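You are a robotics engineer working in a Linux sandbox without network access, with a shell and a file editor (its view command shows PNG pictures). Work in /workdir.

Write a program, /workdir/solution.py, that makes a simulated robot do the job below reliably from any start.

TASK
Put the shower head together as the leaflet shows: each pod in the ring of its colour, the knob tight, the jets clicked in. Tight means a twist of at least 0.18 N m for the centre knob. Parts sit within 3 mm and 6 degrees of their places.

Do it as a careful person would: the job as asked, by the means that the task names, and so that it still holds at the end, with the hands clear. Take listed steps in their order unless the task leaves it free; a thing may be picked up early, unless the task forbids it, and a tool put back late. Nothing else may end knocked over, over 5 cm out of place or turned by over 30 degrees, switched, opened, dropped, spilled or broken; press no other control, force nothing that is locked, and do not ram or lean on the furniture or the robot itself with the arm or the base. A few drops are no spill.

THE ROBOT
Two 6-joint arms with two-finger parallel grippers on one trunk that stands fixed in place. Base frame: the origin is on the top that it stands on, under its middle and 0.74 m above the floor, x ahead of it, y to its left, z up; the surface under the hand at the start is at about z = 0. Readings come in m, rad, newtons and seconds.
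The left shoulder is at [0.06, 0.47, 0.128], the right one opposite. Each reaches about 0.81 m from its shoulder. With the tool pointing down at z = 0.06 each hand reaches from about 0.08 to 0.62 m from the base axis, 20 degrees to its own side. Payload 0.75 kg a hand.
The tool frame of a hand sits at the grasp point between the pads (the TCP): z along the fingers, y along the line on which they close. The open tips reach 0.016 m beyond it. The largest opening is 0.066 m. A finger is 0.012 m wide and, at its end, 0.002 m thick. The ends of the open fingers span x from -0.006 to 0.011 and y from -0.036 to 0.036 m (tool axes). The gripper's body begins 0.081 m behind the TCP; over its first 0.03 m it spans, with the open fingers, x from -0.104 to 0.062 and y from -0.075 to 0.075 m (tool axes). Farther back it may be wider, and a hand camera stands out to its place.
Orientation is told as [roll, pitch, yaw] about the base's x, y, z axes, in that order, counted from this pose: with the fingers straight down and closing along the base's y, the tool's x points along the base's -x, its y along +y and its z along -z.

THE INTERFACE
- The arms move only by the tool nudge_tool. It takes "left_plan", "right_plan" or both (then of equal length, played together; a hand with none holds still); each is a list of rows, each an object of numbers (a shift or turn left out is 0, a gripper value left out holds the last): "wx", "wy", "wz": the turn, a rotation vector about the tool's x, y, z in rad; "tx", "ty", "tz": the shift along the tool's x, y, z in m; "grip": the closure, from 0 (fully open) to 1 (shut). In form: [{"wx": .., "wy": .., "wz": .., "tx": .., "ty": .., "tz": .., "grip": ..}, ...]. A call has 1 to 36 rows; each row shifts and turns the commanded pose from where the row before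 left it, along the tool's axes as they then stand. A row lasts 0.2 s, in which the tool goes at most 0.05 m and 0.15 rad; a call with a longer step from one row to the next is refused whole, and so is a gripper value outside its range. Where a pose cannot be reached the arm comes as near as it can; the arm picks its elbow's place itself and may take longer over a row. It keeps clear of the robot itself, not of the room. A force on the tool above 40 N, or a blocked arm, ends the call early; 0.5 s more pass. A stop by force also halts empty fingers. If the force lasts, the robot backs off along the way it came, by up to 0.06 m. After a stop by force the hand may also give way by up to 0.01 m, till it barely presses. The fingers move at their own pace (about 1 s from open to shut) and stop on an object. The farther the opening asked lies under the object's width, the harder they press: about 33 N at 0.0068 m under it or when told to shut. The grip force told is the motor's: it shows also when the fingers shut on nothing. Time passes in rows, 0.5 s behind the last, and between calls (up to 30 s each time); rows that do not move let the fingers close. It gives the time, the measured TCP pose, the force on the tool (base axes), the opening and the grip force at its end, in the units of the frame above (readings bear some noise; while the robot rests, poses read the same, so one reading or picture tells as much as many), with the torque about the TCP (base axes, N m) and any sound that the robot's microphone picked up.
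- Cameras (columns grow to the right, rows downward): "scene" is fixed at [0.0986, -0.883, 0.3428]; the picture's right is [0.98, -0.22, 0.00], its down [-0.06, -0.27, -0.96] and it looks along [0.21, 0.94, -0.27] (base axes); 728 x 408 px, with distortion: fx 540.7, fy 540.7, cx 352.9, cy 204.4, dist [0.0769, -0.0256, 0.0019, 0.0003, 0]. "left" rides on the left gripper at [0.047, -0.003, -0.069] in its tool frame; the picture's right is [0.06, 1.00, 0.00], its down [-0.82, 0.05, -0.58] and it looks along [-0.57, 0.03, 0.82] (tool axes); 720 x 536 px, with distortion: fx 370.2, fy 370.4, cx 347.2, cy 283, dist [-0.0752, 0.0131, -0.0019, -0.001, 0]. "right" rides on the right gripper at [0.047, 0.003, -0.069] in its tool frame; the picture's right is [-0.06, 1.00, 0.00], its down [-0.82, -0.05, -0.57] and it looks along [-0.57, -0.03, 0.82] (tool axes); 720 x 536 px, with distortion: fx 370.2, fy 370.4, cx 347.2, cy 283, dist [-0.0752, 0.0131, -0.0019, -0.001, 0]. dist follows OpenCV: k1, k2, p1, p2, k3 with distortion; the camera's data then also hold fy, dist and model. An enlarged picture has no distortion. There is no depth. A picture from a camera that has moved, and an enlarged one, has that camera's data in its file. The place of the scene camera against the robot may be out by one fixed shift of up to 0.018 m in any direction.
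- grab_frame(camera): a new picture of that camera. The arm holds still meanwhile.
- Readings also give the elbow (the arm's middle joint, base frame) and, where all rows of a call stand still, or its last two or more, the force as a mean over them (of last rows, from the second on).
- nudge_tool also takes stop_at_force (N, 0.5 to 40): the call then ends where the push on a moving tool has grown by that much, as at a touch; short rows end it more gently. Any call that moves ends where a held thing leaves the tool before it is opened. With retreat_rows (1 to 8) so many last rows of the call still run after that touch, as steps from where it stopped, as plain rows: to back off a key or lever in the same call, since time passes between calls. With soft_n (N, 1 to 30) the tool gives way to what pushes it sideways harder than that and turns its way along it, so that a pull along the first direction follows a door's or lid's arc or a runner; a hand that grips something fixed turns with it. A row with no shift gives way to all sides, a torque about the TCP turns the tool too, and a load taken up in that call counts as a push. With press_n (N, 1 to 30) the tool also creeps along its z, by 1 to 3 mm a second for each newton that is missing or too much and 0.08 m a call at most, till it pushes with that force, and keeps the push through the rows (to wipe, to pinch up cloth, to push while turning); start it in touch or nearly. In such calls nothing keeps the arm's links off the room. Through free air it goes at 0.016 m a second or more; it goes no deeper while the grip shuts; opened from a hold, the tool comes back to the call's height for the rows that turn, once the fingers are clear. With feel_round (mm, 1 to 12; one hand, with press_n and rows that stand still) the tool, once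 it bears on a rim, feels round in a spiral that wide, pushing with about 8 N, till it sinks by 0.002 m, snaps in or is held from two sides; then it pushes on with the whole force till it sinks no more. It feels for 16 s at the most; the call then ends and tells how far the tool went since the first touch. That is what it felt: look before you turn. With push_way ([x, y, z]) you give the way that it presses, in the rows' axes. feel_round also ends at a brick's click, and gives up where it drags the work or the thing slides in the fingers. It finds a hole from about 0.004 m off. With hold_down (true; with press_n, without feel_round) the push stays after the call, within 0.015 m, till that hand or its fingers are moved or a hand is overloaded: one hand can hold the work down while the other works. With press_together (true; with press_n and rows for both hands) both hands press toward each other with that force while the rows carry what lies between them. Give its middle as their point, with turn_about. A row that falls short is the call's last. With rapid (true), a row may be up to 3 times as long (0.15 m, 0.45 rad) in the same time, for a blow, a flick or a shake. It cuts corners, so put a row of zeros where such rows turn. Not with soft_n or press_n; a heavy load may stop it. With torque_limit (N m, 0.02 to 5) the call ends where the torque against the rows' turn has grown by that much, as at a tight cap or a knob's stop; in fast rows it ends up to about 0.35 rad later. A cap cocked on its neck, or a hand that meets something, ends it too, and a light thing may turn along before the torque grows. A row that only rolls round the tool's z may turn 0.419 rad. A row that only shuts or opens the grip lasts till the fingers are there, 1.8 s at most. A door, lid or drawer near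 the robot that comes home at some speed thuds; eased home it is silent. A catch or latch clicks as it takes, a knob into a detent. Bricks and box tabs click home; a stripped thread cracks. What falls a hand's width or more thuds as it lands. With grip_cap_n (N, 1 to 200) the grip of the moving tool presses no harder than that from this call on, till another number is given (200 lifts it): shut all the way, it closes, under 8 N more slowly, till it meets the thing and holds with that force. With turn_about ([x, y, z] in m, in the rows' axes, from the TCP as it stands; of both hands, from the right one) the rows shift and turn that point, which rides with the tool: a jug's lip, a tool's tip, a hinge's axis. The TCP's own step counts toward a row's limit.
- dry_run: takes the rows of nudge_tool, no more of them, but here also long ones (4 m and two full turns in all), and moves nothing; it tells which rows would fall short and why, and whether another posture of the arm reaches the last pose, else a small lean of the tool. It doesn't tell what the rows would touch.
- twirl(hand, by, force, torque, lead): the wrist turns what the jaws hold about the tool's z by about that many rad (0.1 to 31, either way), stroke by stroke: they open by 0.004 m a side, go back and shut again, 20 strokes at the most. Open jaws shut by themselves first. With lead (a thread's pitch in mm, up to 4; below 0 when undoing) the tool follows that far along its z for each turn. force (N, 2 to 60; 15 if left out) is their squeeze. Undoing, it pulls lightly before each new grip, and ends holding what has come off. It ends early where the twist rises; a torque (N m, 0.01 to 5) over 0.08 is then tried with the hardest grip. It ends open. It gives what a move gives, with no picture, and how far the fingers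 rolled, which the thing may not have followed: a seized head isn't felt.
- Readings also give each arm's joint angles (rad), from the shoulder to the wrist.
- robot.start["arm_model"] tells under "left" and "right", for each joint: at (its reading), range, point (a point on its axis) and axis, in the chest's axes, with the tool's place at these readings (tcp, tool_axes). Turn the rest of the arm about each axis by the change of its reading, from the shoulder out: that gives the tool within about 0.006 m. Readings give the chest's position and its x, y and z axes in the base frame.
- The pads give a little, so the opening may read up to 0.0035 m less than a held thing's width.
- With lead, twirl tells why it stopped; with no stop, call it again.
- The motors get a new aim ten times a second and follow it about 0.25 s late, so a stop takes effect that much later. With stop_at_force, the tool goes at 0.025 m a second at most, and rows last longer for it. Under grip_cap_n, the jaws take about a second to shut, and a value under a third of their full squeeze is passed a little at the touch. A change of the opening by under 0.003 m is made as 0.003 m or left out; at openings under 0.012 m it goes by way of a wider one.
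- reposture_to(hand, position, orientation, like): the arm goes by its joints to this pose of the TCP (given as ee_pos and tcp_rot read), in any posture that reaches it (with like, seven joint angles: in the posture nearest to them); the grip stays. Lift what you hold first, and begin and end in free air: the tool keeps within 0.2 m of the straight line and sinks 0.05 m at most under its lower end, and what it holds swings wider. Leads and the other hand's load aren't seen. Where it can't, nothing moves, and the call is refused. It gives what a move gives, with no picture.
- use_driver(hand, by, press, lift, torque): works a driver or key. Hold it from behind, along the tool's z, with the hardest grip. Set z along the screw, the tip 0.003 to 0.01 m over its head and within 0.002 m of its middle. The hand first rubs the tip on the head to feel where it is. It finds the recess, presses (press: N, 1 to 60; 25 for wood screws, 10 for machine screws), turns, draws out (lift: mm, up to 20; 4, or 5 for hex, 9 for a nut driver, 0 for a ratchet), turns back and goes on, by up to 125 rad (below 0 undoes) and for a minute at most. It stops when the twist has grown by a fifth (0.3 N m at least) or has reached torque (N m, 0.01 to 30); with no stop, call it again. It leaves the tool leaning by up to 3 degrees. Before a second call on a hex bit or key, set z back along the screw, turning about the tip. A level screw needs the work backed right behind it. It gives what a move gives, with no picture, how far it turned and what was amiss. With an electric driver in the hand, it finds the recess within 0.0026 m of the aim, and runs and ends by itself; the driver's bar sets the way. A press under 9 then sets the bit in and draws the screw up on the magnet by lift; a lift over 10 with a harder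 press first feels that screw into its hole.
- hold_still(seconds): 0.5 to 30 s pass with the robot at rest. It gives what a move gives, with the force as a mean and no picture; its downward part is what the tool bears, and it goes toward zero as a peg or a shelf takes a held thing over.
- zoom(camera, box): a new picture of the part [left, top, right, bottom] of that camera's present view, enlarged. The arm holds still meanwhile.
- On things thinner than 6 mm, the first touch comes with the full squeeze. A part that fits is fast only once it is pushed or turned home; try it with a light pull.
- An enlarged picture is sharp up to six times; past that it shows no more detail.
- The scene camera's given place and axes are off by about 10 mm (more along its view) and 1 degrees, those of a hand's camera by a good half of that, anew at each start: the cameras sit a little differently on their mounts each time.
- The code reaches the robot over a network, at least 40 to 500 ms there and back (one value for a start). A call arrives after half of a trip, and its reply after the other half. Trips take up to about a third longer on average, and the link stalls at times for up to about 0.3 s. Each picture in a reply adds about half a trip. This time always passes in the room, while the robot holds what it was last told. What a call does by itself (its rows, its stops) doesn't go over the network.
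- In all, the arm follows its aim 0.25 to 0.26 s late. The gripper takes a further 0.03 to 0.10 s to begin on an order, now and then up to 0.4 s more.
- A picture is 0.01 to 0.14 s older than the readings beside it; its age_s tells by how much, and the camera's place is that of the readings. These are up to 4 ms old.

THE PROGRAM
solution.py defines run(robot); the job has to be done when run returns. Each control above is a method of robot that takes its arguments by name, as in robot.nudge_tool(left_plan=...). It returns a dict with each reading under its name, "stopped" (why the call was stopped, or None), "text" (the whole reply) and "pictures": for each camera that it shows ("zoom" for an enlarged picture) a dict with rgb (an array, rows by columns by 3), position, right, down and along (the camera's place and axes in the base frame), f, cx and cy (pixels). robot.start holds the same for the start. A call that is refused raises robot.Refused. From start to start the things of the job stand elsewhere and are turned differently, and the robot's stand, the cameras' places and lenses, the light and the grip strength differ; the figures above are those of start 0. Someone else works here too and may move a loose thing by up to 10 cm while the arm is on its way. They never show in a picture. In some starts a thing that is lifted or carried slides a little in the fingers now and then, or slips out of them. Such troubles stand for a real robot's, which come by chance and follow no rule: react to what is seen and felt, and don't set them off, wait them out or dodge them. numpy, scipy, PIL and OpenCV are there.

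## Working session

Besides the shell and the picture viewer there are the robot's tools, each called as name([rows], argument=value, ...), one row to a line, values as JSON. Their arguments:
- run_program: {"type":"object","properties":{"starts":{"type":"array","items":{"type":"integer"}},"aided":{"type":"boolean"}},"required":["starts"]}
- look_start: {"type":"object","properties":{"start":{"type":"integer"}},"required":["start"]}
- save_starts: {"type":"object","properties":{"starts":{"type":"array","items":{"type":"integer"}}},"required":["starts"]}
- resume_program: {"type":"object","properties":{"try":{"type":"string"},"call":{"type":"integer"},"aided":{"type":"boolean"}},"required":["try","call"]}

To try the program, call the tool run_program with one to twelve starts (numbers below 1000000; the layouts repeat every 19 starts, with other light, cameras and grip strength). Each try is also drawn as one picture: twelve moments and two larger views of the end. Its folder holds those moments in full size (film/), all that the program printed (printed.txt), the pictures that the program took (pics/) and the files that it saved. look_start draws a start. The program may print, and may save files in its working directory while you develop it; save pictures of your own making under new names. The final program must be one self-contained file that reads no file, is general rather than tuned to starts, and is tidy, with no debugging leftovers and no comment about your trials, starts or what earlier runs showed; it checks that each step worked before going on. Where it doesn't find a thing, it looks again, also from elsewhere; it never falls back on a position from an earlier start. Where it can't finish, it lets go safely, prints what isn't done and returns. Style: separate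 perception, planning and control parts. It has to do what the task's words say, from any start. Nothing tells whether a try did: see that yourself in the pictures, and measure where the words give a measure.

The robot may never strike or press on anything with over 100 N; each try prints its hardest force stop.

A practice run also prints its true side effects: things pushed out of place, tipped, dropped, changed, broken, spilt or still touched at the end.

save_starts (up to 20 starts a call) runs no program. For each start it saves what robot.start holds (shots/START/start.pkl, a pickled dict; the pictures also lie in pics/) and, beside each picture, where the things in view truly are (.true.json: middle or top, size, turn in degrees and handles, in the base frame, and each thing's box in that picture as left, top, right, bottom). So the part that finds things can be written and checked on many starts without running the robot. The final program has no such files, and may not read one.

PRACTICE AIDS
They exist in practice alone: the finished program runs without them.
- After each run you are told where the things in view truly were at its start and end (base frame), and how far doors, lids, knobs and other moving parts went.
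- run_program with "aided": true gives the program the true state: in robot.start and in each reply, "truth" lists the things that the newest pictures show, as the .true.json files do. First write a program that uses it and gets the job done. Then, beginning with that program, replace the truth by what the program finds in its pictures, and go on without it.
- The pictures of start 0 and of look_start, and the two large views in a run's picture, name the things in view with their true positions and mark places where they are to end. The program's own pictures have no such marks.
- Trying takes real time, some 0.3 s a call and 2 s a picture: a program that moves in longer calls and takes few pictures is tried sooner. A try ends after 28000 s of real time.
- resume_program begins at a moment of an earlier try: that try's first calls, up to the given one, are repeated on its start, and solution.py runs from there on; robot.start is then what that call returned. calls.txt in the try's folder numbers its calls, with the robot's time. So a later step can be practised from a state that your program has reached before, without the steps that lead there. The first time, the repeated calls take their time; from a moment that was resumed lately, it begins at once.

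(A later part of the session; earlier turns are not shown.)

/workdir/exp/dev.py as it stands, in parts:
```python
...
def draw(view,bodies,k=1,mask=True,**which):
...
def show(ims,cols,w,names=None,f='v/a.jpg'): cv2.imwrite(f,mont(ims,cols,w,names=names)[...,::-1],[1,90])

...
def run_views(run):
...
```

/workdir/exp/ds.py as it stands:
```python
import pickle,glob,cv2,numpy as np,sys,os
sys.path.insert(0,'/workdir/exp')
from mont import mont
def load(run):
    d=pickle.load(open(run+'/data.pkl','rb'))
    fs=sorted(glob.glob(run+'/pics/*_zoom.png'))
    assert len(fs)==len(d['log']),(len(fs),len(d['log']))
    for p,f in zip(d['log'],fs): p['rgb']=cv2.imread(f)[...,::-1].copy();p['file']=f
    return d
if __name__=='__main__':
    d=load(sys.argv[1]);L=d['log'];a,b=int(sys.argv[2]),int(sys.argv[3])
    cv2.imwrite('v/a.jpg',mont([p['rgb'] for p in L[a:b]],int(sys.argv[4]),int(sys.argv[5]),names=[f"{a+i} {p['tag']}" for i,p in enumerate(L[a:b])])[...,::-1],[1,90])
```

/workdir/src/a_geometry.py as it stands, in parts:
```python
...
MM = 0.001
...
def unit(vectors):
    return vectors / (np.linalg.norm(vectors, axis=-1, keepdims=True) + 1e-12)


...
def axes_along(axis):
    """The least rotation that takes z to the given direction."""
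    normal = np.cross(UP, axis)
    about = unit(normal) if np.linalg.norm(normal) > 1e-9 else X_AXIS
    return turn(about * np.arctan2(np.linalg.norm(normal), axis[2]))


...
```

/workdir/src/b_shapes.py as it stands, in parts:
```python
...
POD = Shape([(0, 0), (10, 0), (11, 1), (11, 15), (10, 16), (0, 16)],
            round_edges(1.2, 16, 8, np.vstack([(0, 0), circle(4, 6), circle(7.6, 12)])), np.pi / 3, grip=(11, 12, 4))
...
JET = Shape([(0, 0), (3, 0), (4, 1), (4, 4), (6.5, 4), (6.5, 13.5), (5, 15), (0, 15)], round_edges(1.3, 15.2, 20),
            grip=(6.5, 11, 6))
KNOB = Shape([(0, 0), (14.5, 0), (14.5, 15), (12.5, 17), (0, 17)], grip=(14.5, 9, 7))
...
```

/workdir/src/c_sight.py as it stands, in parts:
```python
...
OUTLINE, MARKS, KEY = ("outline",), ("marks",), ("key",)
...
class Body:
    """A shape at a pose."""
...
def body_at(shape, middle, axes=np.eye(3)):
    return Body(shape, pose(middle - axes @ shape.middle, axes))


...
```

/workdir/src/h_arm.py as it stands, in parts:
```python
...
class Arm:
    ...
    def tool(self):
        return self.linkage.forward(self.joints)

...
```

```bash
cd /workdir
python - <<'EOF'
import re
t=open('runs/015_start4/printed.txt').read().split('\n')
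k=[i for i,l in enumerate(t) if '===== centre knob' in l][0]
for l in t[:k]:
    if any(w in l for w in('=====','line_up','down','SETBACK','off seat','at grasp','in hand','errand','adjust')): print(re.sub(r' +',' ',re.sub(r'bias.*','',l))[:130])
EOF
```

```text
[70 p32] adjust [0.16 0.13 0.13 0.13 0.16 0.13 0.13 0.17 0.23 0.2 0.17 0.18 0.19 0.19] [418.84 -74.28 11.36] 0.35367754883088737 -
[95 p44] adjust [0.15 0.13 0.13 0.12 0.16 0.13 0.13 0.18 0.23 0.2 0.17 0.18 0.2 0.2 0.12 0.11 0.1 0.1 0.1 0.13 0.09 0.11 0.13 0.16
[95 p44] ===== flow limiter t=208 clock=155.2
[99 p46] errand right SEAT merit -3.8 open 28 psi 20 slant 20 t=230
[103 p47] line_up [1.21 0.79 0.43] yaw -0.03 
[104 p47] line_up [-0.47 -0.33 0.49] yaw 0.20 
[106 p47] at grasp [-0.23 -0.01 0.72]
[110 p48] in hand 0.86 [ 4.23 0. 15.13] -> [ 3.72 0.1 12.35] axis [-19.53 -0. -53.87] -> [-19.9 0.03 -53.73]
[112 p48] line_up [-0.37 -0.76 -2.29] yaw -0.15 
[113 p48] line_up [-0.55 0.66 1.2 ] yaw 0.14 
[114 p48] line_up [ 0.44 -0.12 1.18] yaw 0.35 
[117 p48] down [0.49 0.18 3.16] [1.9, 1.6, 15.4] 
[124 p50] off seat [-0.55 0.27 0.14] 0.2683508577185733
[124 p50] ===== white pod t=325 clock=344.6
[129 p52] errand right SEAT merit -1.7 open 36 psi 10 slant 10 t=337
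[133 p53] line_up [-2.15 -0.64 -3.16] yaw -0.38 
[134 p53] line_up [-1.09 -0.88 -0.94] yaw -0.11 
[135 p53] line_up [-0.59 -0.72 0.35] yaw -0.10 
[137 p53] at grasp [ 0.09 -0.22 0.18]
[141 p54] in hand 0.85 [ 3.47 0. 15.21] -> [ 3.45 0.13 12.83] axis [ -9.84 -0. -56.44] -> [-10.05 0.11 -56.41]
[143 p54] line_up [-0.38 1.38 -1.69] yaw -0.10 
[144 p54] line_up [ 1.23 -0.97 -0.67] yaw -0.06 
[145 p54] line_up [ 0.31 -1.13 2.21] yaw -0.22 
[146 p54] line_up [0.03 0.37 0.11] yaw 0.01 
[149 p54] down [0.39 0.24 1.92] [0.9, 0.1, 9.4] 
[156 p56] off seat [ 0.33 -0.09 -0.07] 0.2279121757751351
[156 p56] ===== black pod t=452 clock=466.5
[161 p58] errand left to [170. 15. 7.68] tilt 0 merit -1.8 open 36 psi 0 slant 1 t=463
[164 p59] line_up [ 0.94 -1.47 -1.23] yaw -0.40 
[165 p59] line_up [0.26 0.46 0.06] yaw -0.05 
[167 p59] at grasp [ 0.5 0.34 -0.68]
[171 p60] in hand 0.87 [ 3.18 0. 14.83] -> [ 3.24 -0.08 15.26] axis [ -0.25 0. -57.3 ] -> [ 0.49 0.53 -57.29]
[173 p60] line_up [0.65 0.04 1.52] yaw -0.09 
[175 p60] down [ 0.74 -0.33 -1.44] [1.7, -2.6, 6.4] 
[183 p62] errand right SEAT merit -1.4 open 36 psi 10 slant 10 t=529
[186 p63] line_up [-0.6 1.9 0.31] yaw 0.40 
[187 p63] line_up [0.34 1.57 0.48] yaw 0.21 
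[188 p63] line_up [ 0.37 0.66 -0.2 ] yaw 0.01 
[191 p63] at grasp [0.2 0.83 0.01]
[195 p64] in hand 0.84 [ 4.45 0. 14.86] -> [ 5.31 0.11 14.15] axis [ -9.85 -0. -56.44] -> [-10.47 0.17 -56.33]
[197 p64] line_up [ 0.68 -0.94 0.18] yaw 0.12 
[198 p64] line_up [-0.58 -1.02 -1.45] yaw 0.06 
[199 p64] line_up [ 0.36 1.19 -0.32] yaw -0.13 
[200 p64] line_up [-0.42 0.49 0.27] yaw 0.27 
[201 p64] line_up [ 1.86 -0.36 -0.03] yaw -0.05 
[202 p64] line_up [-0.38 0.09 -0.44] yaw 0.18 
[205 p64] down [0.42 0.54 0.25] [4.1, 4.7, 15.7] 
[212 p66] off seat [-0.12 0.89 0.48] 1.1404782324427707
[212 p66] ===== brown pod t=654 clock=672.2
[217 p68] errand left to [170. 15. 7.68] tilt 0 merit -1.3 open 36 psi 0 slant 1 t=666
[220 p69] line_up [ 0.15 0.56 -0.2 ] yaw -0.08 
[222 p69] at grasp [ 0.21 -0.17 0.57]
[226 p70] in hand 0.87 [ 3.22 0. 16.08] -> [ 2.97 -0.03 16.57] axis [ 0.28 -0. -57.3 ] -> [ 0.68 -0.48 -57.29]
[228 p70] line_up [ 0.51 -0.16 1.7 ] yaw 0.16 
[230 p70] down [ 0.66 -0.35 -1.26] [-0.2, 0.7, 1.8] 
[238 p72] errand right SEAT merit -1.4 open 36 psi 10 slant 10 t=725
[241 p73] line_up [-1.39 1.15 0.36] yaw 0.14 
[242 p73] line_up [ 0.31 -0.27 -0.27] yaw -0.24 
[245 p73] at grasp [-0.03 -0.35 0.38]
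[249 p74] in hand 0.66 [ 1.98 0. 15.32] -> [ 5.51 -0.04 11.16] axis [ 10.07 0. -56.4 ] -> [ 0.34 1.55 -57.27]
[251 p75] in hand 0.72 [ 5.51 -0.04 11.16] -> [ 0.06 -0.3 16.27] axis [ 0.34 1.55 -57.27] -> [ 18.7 3.1 -54.07]
[253 p76] in hand 0.72 [ 0.06 -0.3 16.27] -> [ 0.11 -0.21 16.57] axis [ 18.7 3.1 -54.07] -> [ 17.24 2.48 -54.58]
[255 p76] line_up [ 0.3 -1.2 -0.07] yaw -0.47 
[256 p76] line_up [ 0.16 -0.2 -0.28] yaw -0.28 
[259 p76] down [ 0.67 2.46 -1.01] [-0.9, 0.3, 8.3] 
[266 p78] off seat [ 0.13 -0.17 0.26] 0.32453618534868195
[266 p78] ===== channel plate t=820 clock=835.8
[271 p80] errand left to [140. 90. 7.8] tilt 0 merit -4.8 open 34 psi 0 slant 0 t=831
[274 p81] line_up [ 2.34 -0.76 -0.59] yaw 0.12 
[275 p81] line_up [ 0.47 -0.66 -0.6 ] yaw 0.12 
[277 p81] at grasp [ 0.11 -0.02 0.32]
[281 p82] in hand 0.86 [ 3.1 0. 15.82] -> [ 2.83 -0.09 16. ] axis [ 0.02 -0. -57.3 ] -> [ 0.17 0.09 -57.3 ]
[283 p82] line_up [-0.56 1.53 0.83] yaw -0.16 
[284 p82] line_up [0.4 0.13 0.64] yaw 0.19 
[286 p82] down [ 0.1 0.18 -1.22] [1.2, -2.0, 5.9] 
[293 p84] errand right SEAT merit -0.2 open 34 psi 0 slant 0 t=903
[297 p85] line_up [-1.15 -0.52 -0.93] yaw 0.13 
[299 p85] line_up [ 0.46 -0.12 1.53] yaw 0.28 
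[300 p85] at grasp [-0.15 0.14 0.52]
[304 p86] in hand 0.74 [ 3.12 0. 16.02] -> [ 3.83 0.08 14.51] axis [ -0.07 0. -57.3 ] -> [ -0.19 -0.06 -57.3 ]
[306 p87] in hand 0.75 [ 3.83 0.08 14.51] -> [ 3.85 0.09 14.46] axis [ -0.19 -0.06 -57.3 ] -> [ -0.35 -0.08 -57.29]
[308 p87] line_up [ 0.4 -0.66 -0.73] yaw -0.09 
[309 p87] line_up [ 0.63 -0.24 -1.04] yaw 0.02 
[310 p87] line_up [-0.18 -1.88 -2.03] yaw -0.13 
[311 p87] line_up [ 1.49 -1.1 0.36] yaw 0.02 
[312 p87] line_up [ 0.33 -1.06 -0.13] yaw -0.13 
[313 p87] line_up [-1.52 -1.28 -1.83] yaw 0.21 
[317 p87] down [ 0.17 -0.4 18.37] [1.1, 0.6, 13.4] 
[324 p89] off seat [-0.99 -0.1 4.72] 6.370733023975798
[328 p91] errand right SEAT merit -0.4 open 34 psi 0 slant 6 t=1060
[331 p92] line_up [ 0.57 -1.15 -0.23] yaw -0.49 
[332 p92] line_up [ 0.08 -1.17 -1.14] yaw 0.14 
[335 p92] at grasp [-0.56 -0.63 -2.13]
[339 p93] in hand 0.83 [ 1.96 0. 13.46] -> [ 2.74 0.08 13.06] axis [ 0.47 -0. -57.29] -> [ 0.16 0.08 -57.3 ]
[341 p93] line_up [ 0.18 -0.52 -0.34] yaw -0.12 
[347 p93] down [ 0.95 -0.16 0.37] [1.4, 1.3, 13.7] 
[354 p95] off seat [ 0.46 -0.35 0.22] 0.1483311755878586
[354 p95] ===== rotor t=1166 clock=1127.4
[358 p97] errand right SEAT merit -4.3 open 60 psi 10 slant 10 t=1174
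[361 p98] line_up [-1.21 -1.65 -0.62] yaw 0.24 
[362 p98] line_up [-0.92 -1.93 1.07] yaw 0.25 
[363 p98] line_up [-2.14 -3.08 -0.71] yaw 0.22 
[364 p98] line_up [-3.37 -1.54 -2.12] yaw 0.13 
[365 p98] line_up [ -1.95 -4.91 -11.92] yaw 0.06 
[367 p98] line_up [ -3.26 -3.8 -12.11] yaw -0.23 
[368 p98] at grasp [-4.21 -4.76 0.38]
[372 p99] in hand 0.80 [-2.65 0. 16.55] -> [-5.62 0.18 18.57] axis [ -8.75 0. -56.62] -> [ -7.84 0.13 -56.76]
[374 p99] line_up [ 1.02 -1.39 -8.34] yaw -0.11 
[375 p99] line_up [ 1.49 -1.02 -4.26] yaw -0.02 
[376 p99] line_up [ 0.67 -0.1 -2.91] yaw 0.09 
[377 p99] line_up [-0.38 -0.57 -0.87] yaw 0.12 
[378 p99] line_up [ 0.43 0.4 -0.43] yaw -0.18 
[382 p99] down [-0.25 -1.64 -2.29] [1.3, 1.1, 10.9] 
[389 p101] off seat [ 0.69 1.69 -0.88] 3.115887445331111
[389 p101] ===== spray plate t=1341 clock=1269.5
[393 p103] errand right SEAT merit -2.0 open 38 psi 0 slant 0 t=1350
[396 p104] line_up [ 1.6 0.31 -1.31] yaw 0.00 
[397 p104] line_up [ 0.89 -0.21 -1.11] yaw 0.06 
[399 p104] at grasp [ 0.84 -0.07 0.11]
[403 p105] in hand 0.74 [ 3.81 0. 15.62] -> [ 4.46 0.08 15.22] axis [ 0.12 -0. -57.3 ] -> [ -0.19 0.09 -57.3 ]
[405 p106] in hand 0.75 [ 4.46 0.08 15.22] -> [ 4.43 0.06 15.21] axis [ -0.19 0.09 -57.3 ] -> [ -0.2 0.19 -57.3 ]
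[407 p106] line_up [-1.29 0.13 0.73] yaw -0.26 
[408 p106] line_up [-0.7 0.29 0.32] yaw -0.38 
[409 p106] line_up [ 0.04 -0.75 0.51] yaw 0.08 
[410 p106] line_up [ 0.08 -0.84 -1.61] yaw -0.15 
[411 p106] line_up [ 1.03 -0.11 1.03] yaw -0.16 
[412 p106] line_up [-0.03 -0.54 0.81] yaw -0.04 
[416 p106] down [ 0.94 -0.02 2.27] [1.4, 2.5, 14.2] 
[423 p108] off seat [ 1.37 -0.29 3.27] 3.500869293157557
[427 p110] errand right SEAT merit -2.5 open 38 psi 0 slant 3 t=1510
[430 p111] line_up [0.13 0.38 0.5 ] yaw -0.01 
[432 p111] at grasp [-0.56 -0.17 0.51]
[436 p112] in hand 0.87 [ 2.59 0. 18.04] -> [ 2.9 0.03 17.22] axis [ 0.14 0. -57.3 ] -> [ 0.33 0.14 -57.29]
[438 p112] line_up [ 0.23 0.31 -1.19] yaw 0.14 
[442 p112] down [1.1 0.73 2.64] [-0.8, 0.4, 11.2] 
[449 p114] off seat [1.29 0.48 2.33] 3.8245434014068485
[453 p116] errand right SEAT merit -1.3 open 38 psi 0 slant 3 t=1605
[456 p117] line_up [ 0.16 -0.02 -0.64] yaw -0.40 
[459 p117] at grasp [ 0.03 -0.34 0.27]
[463 p118] in hand 0.72 [ 2.89 0. 17.77] -> [ 2.93 0.11 17.16] axis [ -0.02 0. -57.3 ] -> [ 0.14 -0.04 -57.3 ]
[465 p119] in hand 0.73 [ 2.93 0.11 17.16] -> [ 2.93 0.09 17.15] axis [ 0.14 -0.04 -57.3 ] -> [ 0.2 -0.08 -57.3 ]
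[467 p119] line_up [-0.31 -0.36 -0.43] yaw 0.32 
[471 p119] down [1.29 0.66 2.78] [-2.5, -4.0, 12.1] 
[478 p121] off seat [1.59 0.42 2.53] 3.7139918092121613
[482 p123] errand right SEAT merit -1.7 open 38 psi 0 slant 3 t=1701
[485 p124] line_up [ 1.52 0.77 -0.04] yaw -0.45 
[486 p124] line_up [ 0.1 0.19 -0.02] yaw -0.03 
[488 p124] at grasp [ 0.91 0.87 -0.02]
[492 p125] in hand 0.81 [ 3.79 0. 17.43] -> [ 3.15 0.06 16.12] axis [ -0.11 -0. -57.3 ] -> [ -0.13 -0.06 -57.3 ]
[494 p125] line_up [ 0.2 0.81 -1.4 ] yaw 0.11 
[495 p125] line_up [ 1.23 0.22 -0.62] yaw 0.11 
[496 p125] line_up [ 1.46 0.21 -0.91] yaw 0.10 
[497 p125] line_up [ 0.35 0.93 -1.31] yaw 0.10 
[498 p125] line_up [-0.32 0.47 -0.91] yaw 0.05 
[502 p125] down [ 1.65 1.08 -0.01] [0.0, -0.4, 15.1] 
[509 p127] off seat [ 2.07 0.83 -0.33] 0.023213850455969753
[513 p129] errand right SEAT merit -1.9 open 38 psi 0 slant 0 t=1839
[516 p130] line_up [2.58 0.2 0.28] yaw -0.27 
[517 p130] line_up [ 1.39 0.16 -0.22] yaw 0.14 
[518 p130] line_up [ 0.79 1.28 -0.42] yaw 0.08 
[519 p130] line_up [1.3 0.17 0.18] yaw 0.14 
[520 p130] line_up [1.85 1.14 0.28] yaw 0.00 
[521 p130] line_up [ 0.08 -0.05 -1.33] yaw -0.33 
[523 p130] at grasp [0.53 0.56 0.36]
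[527 p131] in hand 0.74 [ 3.78 0. 15.86] -> [ 3.97 0.06 15.45] axis [ -0.16 0. -57.3 ] -> [ -0.13 0.37 -57.29]
[527 p131] SETBACK it does not sit right in the fingers
[569 p151] errand right SEAT merit -2.2 open 38 psi 0 slant 9 t=1994
[572 p152] line_up [ 3.75 0.48 -4.89] yaw 0.67 
[573 p152] line_up [ 1.31 0.32 -2.5 ] yaw 0.67 
[574 p152] line_up [ 0.41 -0.45 -4.57] yaw 0.59 
[576 p152] at grasp [-0.67 -0.05 0.38]
[580 p153] in hand 0.73 [ 2.3 0. 17.87] -> [ 2.69 0.1 17.04] axis [ 0.56 -0. -57.29] -> [ 0.65 -0.37 -57.29]
[582 p154] in hand 0.73 [ 2.69 0.1 17.04] -> [ 2.69 0.09 17.03] axis [ 0.65 -0.37 -57.29] -> [ 0.7 -0.44 -57.29]
[584 p154] line_up [-1.44 -1.23 2.94] yaw -0.16 
[585 p154] line_up [-1.67 0.5 2.58] yaw -0.34 
[586 p154] line_up [0.74 0.66 0.99] yaw -0.28 
[587 p154] line_up [0.83 1.06 0.48] yaw 0.12 
[588 p154] line_up [0.68 0.37 0.06] yaw -0.00 
[589 p154] line_up [ 0.98 0.17 -0.51] yaw -0.17 
[593 p154] down [ 0.84 -0.19 2.82] [1.5, 1.0, 10.5] 
[600 p156] off seat [ 0.65 -0.82 2.55] 3.4306939926698337
[604 p158] errand right SEAT merit -1.7 open 38 psi 0 slant 3 t=2147
[607 p159] line_up [-0.94 0.45 0.46] yaw -0.13 
[609 p159] at grasp [-0.84 0.73 -0.14]
[613 p160] in hand 0.81 [ 3.79 0. 17.39] -> [ 3.56 0.03 16.83] axis [ -0.08 -0. -57.3 ] -> [ -1.77 0.22 -57.27]
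[615 p160] line_up [0.56 0.28 0.71] yaw 0.01 
[616 p160] line_up [0.07 0.05 1.63] yaw -0.12 
[620 p160] down [ 0.31 0.16 -0.27] [-1.2, -0.8, 10.8] 
[627 p162] off seat [ 0.38 0.12 -0.12] 0.009301164776355456
```

```bash
cd /workdir && python - <<'EOF'
import re
t=open('runs/015_start4/printed.txt').read().split('\n')
k=[i for i,l in enumerate(t) if '===== centre knob' in l][0]
for l in t[k:k+75]:
    l=re.sub(r"\['stopped'.*",'',l); l=re.sub(r'"right joints allow.*?", ?','',l); l=re.sub(r'"right joints allow.*?"','',l)
    print(re.sub(r' +',' ',re.sub(r'bias.*','',l))[:420])
EOF
```

```text
[627 p162] ===== centre knob t=2240 clock=2019.0
[631 p164] inspect right centre knob score 0.72 col 0.83 [ 479.25 -333.02 18.74] tilt 0.9 | truth off [ 0.25 -0.02 -2.26] tilt 0
[631 p164] errand right SEAT merit -4.6 open 43 psi 0 slant 1 t=2248
[633 p165] hover 0.60 [ 0. -0.4 0. ]
[634 p165] line_up [ 1.27 1.53 -3.06] yaw 0.24 
[635 p165] line_up [ 0.16 -0.7 -2.21] yaw 0.20 
[637 p165] at grasp [ 0.86 0.39 -0.6 ]
[638 p165] gap 28.5 29.0 29.0
[641 p166] in hand 0.78 [-0.9 0. 11.42] -> [-0.81 0.21 10.75] axis [ -0.22 -0. -57.3 ] -> [ -1.18 -0.25 -57.28]
[643 p166] line_up [ 0.32 -2.2 3.29] yaw 0.03 
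[644 p166] line_up [ 1.5 -0.68 2.58] yaw -0.43 
[645 p166] line_up [0.33 0.09 0.47] yaw 0.03 
[646 p166] sink 8.0 [ 0.09 -0.23 8.87] [0.9, 1.2, 0.7]
[647 p166] sink 1.0 [0.44 0.1 5.69] [-1.1, -1.0, 12.5]
[648 p166] down [0.44 0.1 5.69] [1.6, 1.2, 14.2] 
[648 p166] EXP start [0.44 0.1 5.69] [1.6, 1.2, 14.2] [0.04, -0.02, 0.06] gap 28.5 None | [] 
[650 p166] EXP twirl [ 1.9 0.1 18.5] [0.6, 0.6, 0.4] [-0.07, 0.02, 0.01] gap 0.0 the grip shut on nothing | ['fingers rolled: 7.819', 'strokes: 4', 'stopped: the grip shut on nothing'] 
[652 p167] EXP twirl [ 1.9 0.1 18.5] [0.8, 1.1, 0.3] [-0.07, 0.02, 0.0] gap 0.0 the jaws are shut, and hold nothing | ['fingers rolled: 0.0', 'strokes: 0', 'stopped: the jaws are shut, and hold nothing'] 
[654 p168] EXP twirl [ 1.8 0.1 18.5] [2.0, 1.2, 0.6] [-0.08, 0.03, 0.02] gap 0.0 the jaws are shut, and hold nothing | ['fingers rolled: 0.0', 'strokes: 0', 'stopped: the jaws are shut, and hold nothing'] 
[656 p169] EXP twirl [ 1.8 0.1 18.5] [0.2, 1.7, 0.5] [-0.08, 0.02, 0.01] gap 0.0 the jaws are shut, and hold nothing | ['fingers rolled: 0.0', 'strokes: 0', 'stopped: the jaws are shut, and hold nothing'] 
[665 p172] seat check centre knob score 0.32 col 0.91 [415.94 -69.28 70.62] tilt 9.7 | truth off [-0.06 -0.28 -7.38] tilt 0
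[665 p172] off seat [ 1.58 -0.14 -1.35] 9.807702738701453
[669 p174] inspect right centre knob score 0.65 col 0.86 [415.69 -69.6 76.99] tilt 0.4 | truth off [-0.31 -0.6 -1.01] tilt 0
[669 p174] errand right SEAT merit -0.1 open 43 psi 0 slant 0 t=2461
[671 p175] hover 0.52 [ 0.4 -0.2 0. ]
[672 p175] line_up [-8.58 3.87 5.36] yaw 0.20 
[673 p175] line_up [-3.67 1.92 3.74] yaw 0.09 
[674 p175] line_up [-2.3 0.49 0.22] yaw 0.20 
[675 p175] line_up [-1.19 -0.07 -1.1 ] yaw -0.01 
[677 p175] at grasp [-0.03 0.52 -0.4 ]
[678 p175] gap 28.5 29.0 29.0
[681 p176] in hand 0.77 [ 0.36 0. 11.61] -> [ 0.35 0.12 11.27] axis [ -0.16 0. -57.3 ] -> [ 2.95 -0.02 -57.22]
[684 p176] line_up [-0.99 0.35 -2.48] yaw 0.59 
[686 p176] line_up [ 0.03 -2.53 -0.18] yaw 0.26 
[687 p176] line_up [ 1.65 -1.95 -2.21] yaw -0.36 
[689 p176] line_up [ 0.87 -0.39 -1.28] yaw 0.06 
[691 p176] line_up [ 0.43 -0.71 -1.49] yaw -0.18 
[693 p176] line_up [ 0.8 0.04 -0.38] yaw 0.06 
[694 p176] sink 8.0 [ 1.28 -1.22 12.31] [2.3, 0.0, 10.8]
[695 p176] down [ 1.24 -1.67 12.1 ] [1.8, -0.4, 6.5] 
[695 p176] EXP start [ 1.24 -1.67 12.1 ] [1.8, -0.4, 6.5] [0.29, 0.12, -0.01] gap 28.5 None | [] 
[697 p176] EXP twirl [ -2.08 0.08 -11.63] [1.3, 2.0, 0.8] [-0.02, 0.05, 0.01] gap 65.9 None | ['fingers rolled: 4.608', 'strokes: 5'] 
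[699 p177] EXP twirl [ -1.26 0.05 -12.2 ] [3.3, 3.6, 0.9] [0.04, -0.01, 0.01] gap 65.5 None | ['fingers rolled: 0.105', 'strokes: 3'] 
[701 p178] EXP twirl [-0.45 2.85 0.15] [-2.2, -2.7, -0.8] [0.04, -0.04, 0.01] gap 65.9 None | ['fingers rolled: 3.613', 'strokes: 5'] 
[703 p179] EXP twirl [-0.73 -1.43 -5.72] [-0.2, 1.1, 0.1] [0.03, 0.01, 0.0] gap 65.9 None | ['fingers rolled: 12.392', 'strokes: 5'] 
[712 p182] seat check centre knob score 0.71 col 0.91 [415.15 -70.79 73.51] tilt 0.9 | truth off [ 0.15 -0.79 -1.49] tilt 0
[712 p182] off seat [ 0.2 -0.22 1.41] 0.6851470144445403
[712 p182] ===== jet t=3230 clock=2646.3
[716 p184] inspect right jet score 0.88 col 0.93 [ 240.7 -160.47 19.57] tilt 0.7 | truth off [-0.3 -0.47 -0.43] tilt 0
[716 p184] errand right SEAT merit -2.4 open 27 psi 0 slant 1 t=3240
[718 p185] hover 0.67 [0.4 0. 0. ]
[719 p185] line_up [-0.12 2.94 3.28] yaw 0.13 
[720 p185] line_up [-0.88 1.79 1.29] yaw 0.14 
[721 p185] line_up [ 0.04 0.55 -0.09] yaw -0.09 
[723 p185] at grasp [-0.58 -0.75 0.45]
[724 p185] gap 11.7 13.0 29.0
[727 p186] in hand 0.82 [ 2.05 0. 15.44] -> [ 1.59 0.16 14.49] axis [ -0.12 -0. -57.3 ] -> [ 0.35 -0.44 -57.29]
[729 p186] line_up [-0.48 -0.01 2.26] yaw -0.08 
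[730 p186] sink 1.0 [-0.41 -0.05 1.35] [6.1, 6.1, 1.2]
[731 p186] sink -6.0 [-0.27 0.15 1.24] [-2.9, -0.9, 4.4]
[732 p186] down [-0.15 0.28 0.94] [2.4, 3.0, 12.8] 
[732 p186] EXP start [-0.15 0.28 0.94] [2.4, 3.0, 12.8] [0.0, -0.06, -0.03] gap 11.7 None | [] 
[733 p186] EXP press 8 [-0.13 0.3 0.84] [1.2, 1.6, 15.5] [-0.02, -0.05, 0.02] gap 11.7 None | [] 
[734 p186] EXP press 12 [-0.58 -0. 0.73] [-2.2, -2.7, 16.8] [0.0, -0.06, -0.06] gap 11.7 None | [] 
[735 p186] EXP press 16 [-1.25 -0.43 -1.98] [1.7, 1.7, 17.8] [0.17, -0.06, 0.0] gap 11.7 None | [] 
[736 p186] EXP press 20 [-1.25 -0.54 -2.07] [-0.1, 0.6, 25.9] [0.15, -0.02, -0.01] gap 11.7 None | [] 
[737 p186] EXP press 24 [-1.35 -0.54 -2.07] [-2.1, -1.8, 27.3] [0.18, -0.01, 0.01] gap 11.7 None | [] 
[738 p186] SETBACK the right arm stopped: stopped in row 4 (right hand): the force on the tool passed its limit at 46 N (the readings are from after the stop); the commanded pose is now the measured one
[743 p188] inspect right jet score 0.88 col 0.91 [ 307.18 -319.46 19.16] tilt 0.2 | truth off [ 0.18 -0.46 -0.84] tilt 0
[743 p188] errand right SEAT merit -2.3 open 27 psi 0 slant 0 t=3392
[745 p189] hover 0.64 [-0.2 0.2 0. ]
[746 p189] line_up [0.41 0.4 0. ] yaw -0.12 
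[748 p189] at grasp [-0.01 0.62 0.13]
[749 p189] gap 11.7 13.0 28.7
[752 p190] in hand 0.80 [ 3.32 0. 15.13] -> [ 3.1 0.09 15.32] axis [ 0.14 0. -57.3 ] -> [ -0.17 1.07 -57.29]
```

```bash
cd /workdir && ls runs/015_start4 | head -30; grep -c . runs/015_start4/calls.txt; grep -n -i "click\|sound\|thud" runs/015_start*/calls.txt runs/015_start*/printed.txt | cut -c1-200 | head; sed -n '646,652p;728,738p' runs/015_start4/calls.txt | cut -c1-250; grep -n "CLAMPED" runs/015_start*/printed.txt | cut -c1-100; grep -A12 CLAMPED runs/015_start4/printed.txt | head -14 | cut -c1-200
```

```text
calls.txt
film
film.png
pics
printed.txt
solution.py
start.pkl
state124.pkl
state156.pkl
state212.pkl
state266.pkl
state354.pkl
state389.pkl
state627.pkl
state712.pkl
state95.pkl
views.pkl
788
646 2101.8 s nudge_tool
647 2104.1 s nudge_tool
648 2106.4 s nudge_tool
649 2183.1 s twirl
650 2183.6 s zoom
651 2186.2 s twirl
652 2186.6 s zoom
728 2711.0 s nudge_tool
729 2714.0 s nudge_tool
730 2716.9 s nudge_tool
731 2719.7 s nudge_tool
732 2721.9 s nudge_tool
733 2724.2 s nudge_tool
734 2726.6 s nudge_tool
735 2729.2 s nudge_tool
736 2731.5 s nudge_tool
737 2733.1 s nudge_tool
738 2734.3 s reposture_to
```

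```bash
cd /workdir && python - <<'EOF'
import re
t=open('runs/015_start7/printed.txt').read().split('\n')
k=[i for i,l in enumerate(t) if '===== centre knob' in l][0]
for l in t[:k]:
    if any(w in l for w in('=====','down','SETBACK','off seat')): print(re.sub(r' +',' ',re.sub(r'bias.*','',l))[:130])
for l in t[k:k+48]:
    l=re.sub(r"\['stopped'.*",'',l); l=re.sub(r'"right joints allow.*?", ?','',l); l=re.sub(r'"right joints allow.*?"','',l)
    print(re.sub(r' +',' ',re.sub(r'bias.*','',l))[:300])
EOF
```

```text
[95 p44] ===== flow limiter t=181 clock=126.0
[118 p48] down [-0.11 0.47 3.46] [0.6, 1.2, 16.3] 
[125 p50] off seat [ 0.15 -0.68 0.64] 1.6989141450063974
[125 p50] ===== white pod t=296 clock=297.3
[146 p54] down [ 0.44 -1.08 -0.83] [0.0, 0.2, 4.5] 
[170 p58] down [ 0.28 -0.46 0.16] [1.2, 0.7, 11.0] 
[177 p60] off seat [ 0.1 -0.34 -0.31] 0.35567418662465144
[177 p60] ===== black pod t=454 clock=455.9
[301 p115] down [-0.4 -1.04 -0.57] [-0.3, -0.2, 1.3] 
[328 p119] down [0.77 0.21 0.67] [1.6, 2.7, 9.0] 
[335 p121] off seat [ 0.22 -0.72 0.67] 0.2807825559336342
[335 p121] ===== brown pod t=815 clock=799.2
[363 p125] down [ 0.13 -0.17 1.56] [1.3, 1.9, 17.4] 
[370 p127] off seat [ 0.71 -0.46 0.22] 0.04154370223655255
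[370 p127] ===== channel plate t=946 clock=928.6
[389 p131] down [-1.06 -1.09 -0.56] [1.0, -2.2, 3.7] 
[413 p137] SETBACK it does not sit right in the fingers
[480 p159] down [ 0.16 -0.49 0.24] [1.2, 1.3, 11.7] 
[487 p161] off seat [-0.53 -0.9 0.25] 0.060532999698052016
[487 p161] ===== rotor t=1273 clock=1228.8
[507 p165] down [0.49 1.07 0.79] [0.5, 4.0, 3.8] 
[536 p169] down [0.54 0.75 0.42] [-0.9, -1.8, 9.7] 
[543 p171] off seat [0.07 0.02 0.76] 0.08167155154180585
[543 p171] ===== spray plate t=1470 clock=1404.3
[562 p175] down [ 0.1 -0.09 -0.49] [2.5, 2.2, 15.3] 
[569 p177] off seat [-0.12 -0.58 0.44] 0.25179479217894574
[569 p177] ===== centre knob t=1566 clock=1468.3
[573 p179] inspect right centre knob score 0.72 col 0.56 [ 393.47 -394.09 21.66] tilt 0.6 | truth off [-9.53 -3.09 0.66] tilt 0
[573 p179] errand right SEAT merit -0.1 open 43 psi 0 slant 1 t=1573
[575 p180] hover 0.52 [ 0.2 -0.2 0. ]
[576 p180] line_up [1.98 0.89 0.17] yaw -0.41 
[577 p180] line_up [ 0.95 0.76 -1.08] yaw 0.15 
[578 p180] line_up [-0.25 -0.25 -0.6 ] yaw 0.05 
[580 p180] at grasp [0.02 0.39 0.29]
[581 p180] gap 28.5 29.0 31.5
[584 p181] in hand 0.53 [ 0.13 0. 12.28] -> [-1.43 0.05 9.87] axis [ 0.24 0. -57.3 ] -> [ 12.08 -3.06 -55.92]
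[586 p182] in hand 0.78 [-1.43 0.05 9.87] -> [ 0.12 -0.23 11.75] axis [ 12.08 -3.06 -55.92] -> [ -0.52 -0.38 -57.29]
[588 p183] in hand 0.54 [ 0.12 -0.23 11.75] -> [-1.54 -0.14 10.77] axis [ -0.52 -0.38 -57.29] -> [ 11.39 -1.19 -56.14]
[588 p183] SETBACK it does not sit right in the fingers
[592 p185] inspect right centre knob score 0.28 col 0.97 [424.27 -22.22 34.57] tilt 92.2 | truth off [-410.73 -329.22 756.57] tilt 101
[596 p187] inspect right centre knob score 0.27 col 0.92 [369.86 -35.52 24.66] tilt 88.1 | truth off [-412.14 416.48 755.66] tilt 0
[602 p190] inspect right centre knob score 0.27 col 0.91 [ 372.91 -110.96 18.22] tilt 59.8 | truth off [-409.09 341.04 749.22] tilt 0
[640 p208] stock jet 0.62*(448,-383) 0.56*(318,116) 0.39*(202,-409) 0.36*(251,-173)
[640 p208] stock centre knob 0.34(355,-55) 0.26(419,-14) 0.21(261,-350)
[644 p210] inspect right centre knob score 0.27 col 0.88 [367.9 -49.5 37.18] tilt 53.3 | truth off [-414.1 402.5 768.18] tilt 0
[650 p213] inspect right centre knob score 0.59 col 0.94 [427.19 -33.41 41.8 ] tilt 90.3 | truth off [-354.81 418.59 772.8 ] tilt 0
[650 p213] errand right to [ 394.99 -180. 21.54] tilt 0 merit -19.0 open 43 psi 50 slant 40 t=1731
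[652 p214] hover 0.21 [-2.8 1.2 0. ]
[653 p214] line_up [-1.34 1.32 5.43] yaw 0.61 
[654 p214] line_up [0.33 0.83 5.39] yaw 0.13 
[658 p214] SETBACK the right arm stopped: stopped in row 8 (right hand): the force on the tool passed its limit at 42 N (the readings are from after the stop); the commanded pose is now the measured one
[663 p216] inspect right centre knob score 0.24 col 0.71 [425.31 -36.15 48.45] tilt 17.6 | truth off [-356.69 415.85 779.45] tilt 0
[667 p218] inspect right centre knob score 0.30 col 0.94 [ 262.62 -350.19 15.38] tilt 95.2 | truth off [-519.38 101.81 746.38] tilt 0
[705 p236] stock jet 0.68*(318,115) 0.49*(446,-382) 0.47*(251,-174) 0.44*(202,-406)
[705 p236] stock centre knob 0.23(343,-49) 0.22(232,244) 0.18(340,-92) 0.17(400,-19)
[709 p238] inspect right centre knob score 0.25 col 0.81 [358.57 -40.61 45.38] tilt 90.2 | truth off [-423.43 411.39 776.38] tilt 0
[714 p240] inspect left centre knob score 0.22 col 0.88 [240.88 249.14 -2.14] tilt 87.1 | truth off [-541.12 701.14 728.86] tilt 0
[719 p242] inspect right centre knob score 0.17 col 0.61 [346.22 -99.31 22.25] tilt 99.9 | truth off [-435.78 352.69 753.25] tilt 0
[725 p245] inspect right centre knob score 0.75 col 0.77 [425.61 -30.65 20.56] tilt 89.9 | truth off [-356.39 421.35 751.56] tilt 0
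[725 p245] SETBACK no way to take hold of it
```

View /workdir/runs/015_start4/film.png

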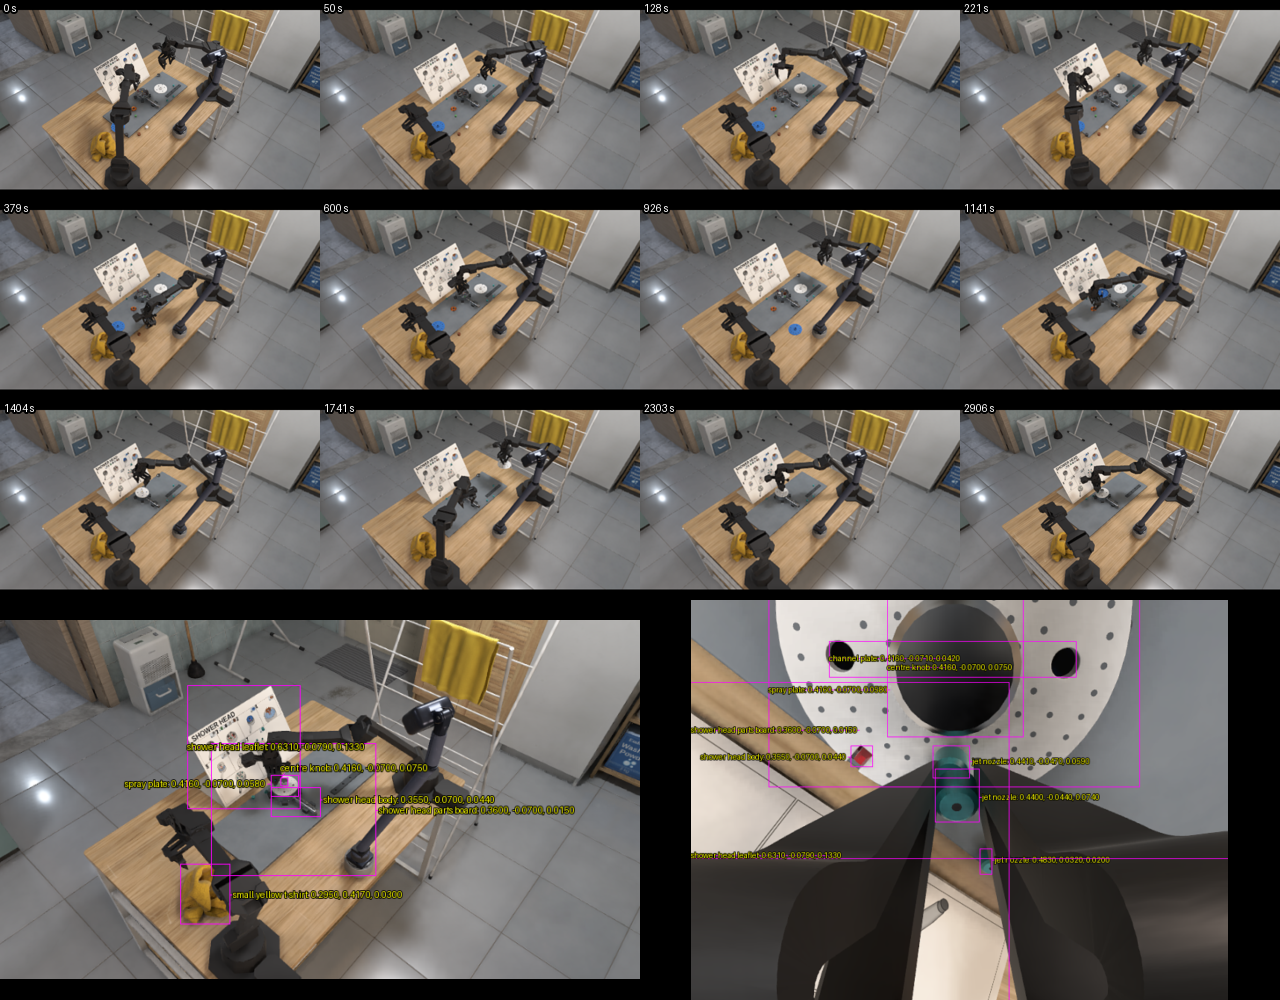

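```bash
cd /workdir && cat > exp/t19.py <<'EOF'
from dev import *
g4=run_views('runs/015_start4');g7=run_views('runs/015_start7')
ims=[];names=[]
for g,k,sh,mid,ax in ((g4,74,POD,(5.51,-.04,11.16),(.34,1.55,-57.27)),(g4,75,POD,(.06,-.3,16.27),(18.7,3.1,-54)),(g4,54,POD,(3.45,.13,12.83),(-10,0,-56.4)),(g7,181,KNOB,(-1.43,.05,9.87),(12.08,-3.06,-55.9)),(g7,182,KNOB,(.12,-.23,11.75),(-.52,-.38,-57.3)),(g4,186,JET,(1.59,.16,14.49),(.35,-.44,-57.3))):
    v=g(k); b=body_at(sh,np.array(mid)*MM,axes_along(unit(np.array(ax)))); b=Body(sh,v.tool@b.frame)
    ims.append(draw(v,[b],kinds=OUTLINE));names.append(str(k))
show(ims,3,480,names)
EOF
cd exp && cd .. && python exp/t19.py
```

```text
(no output)
```

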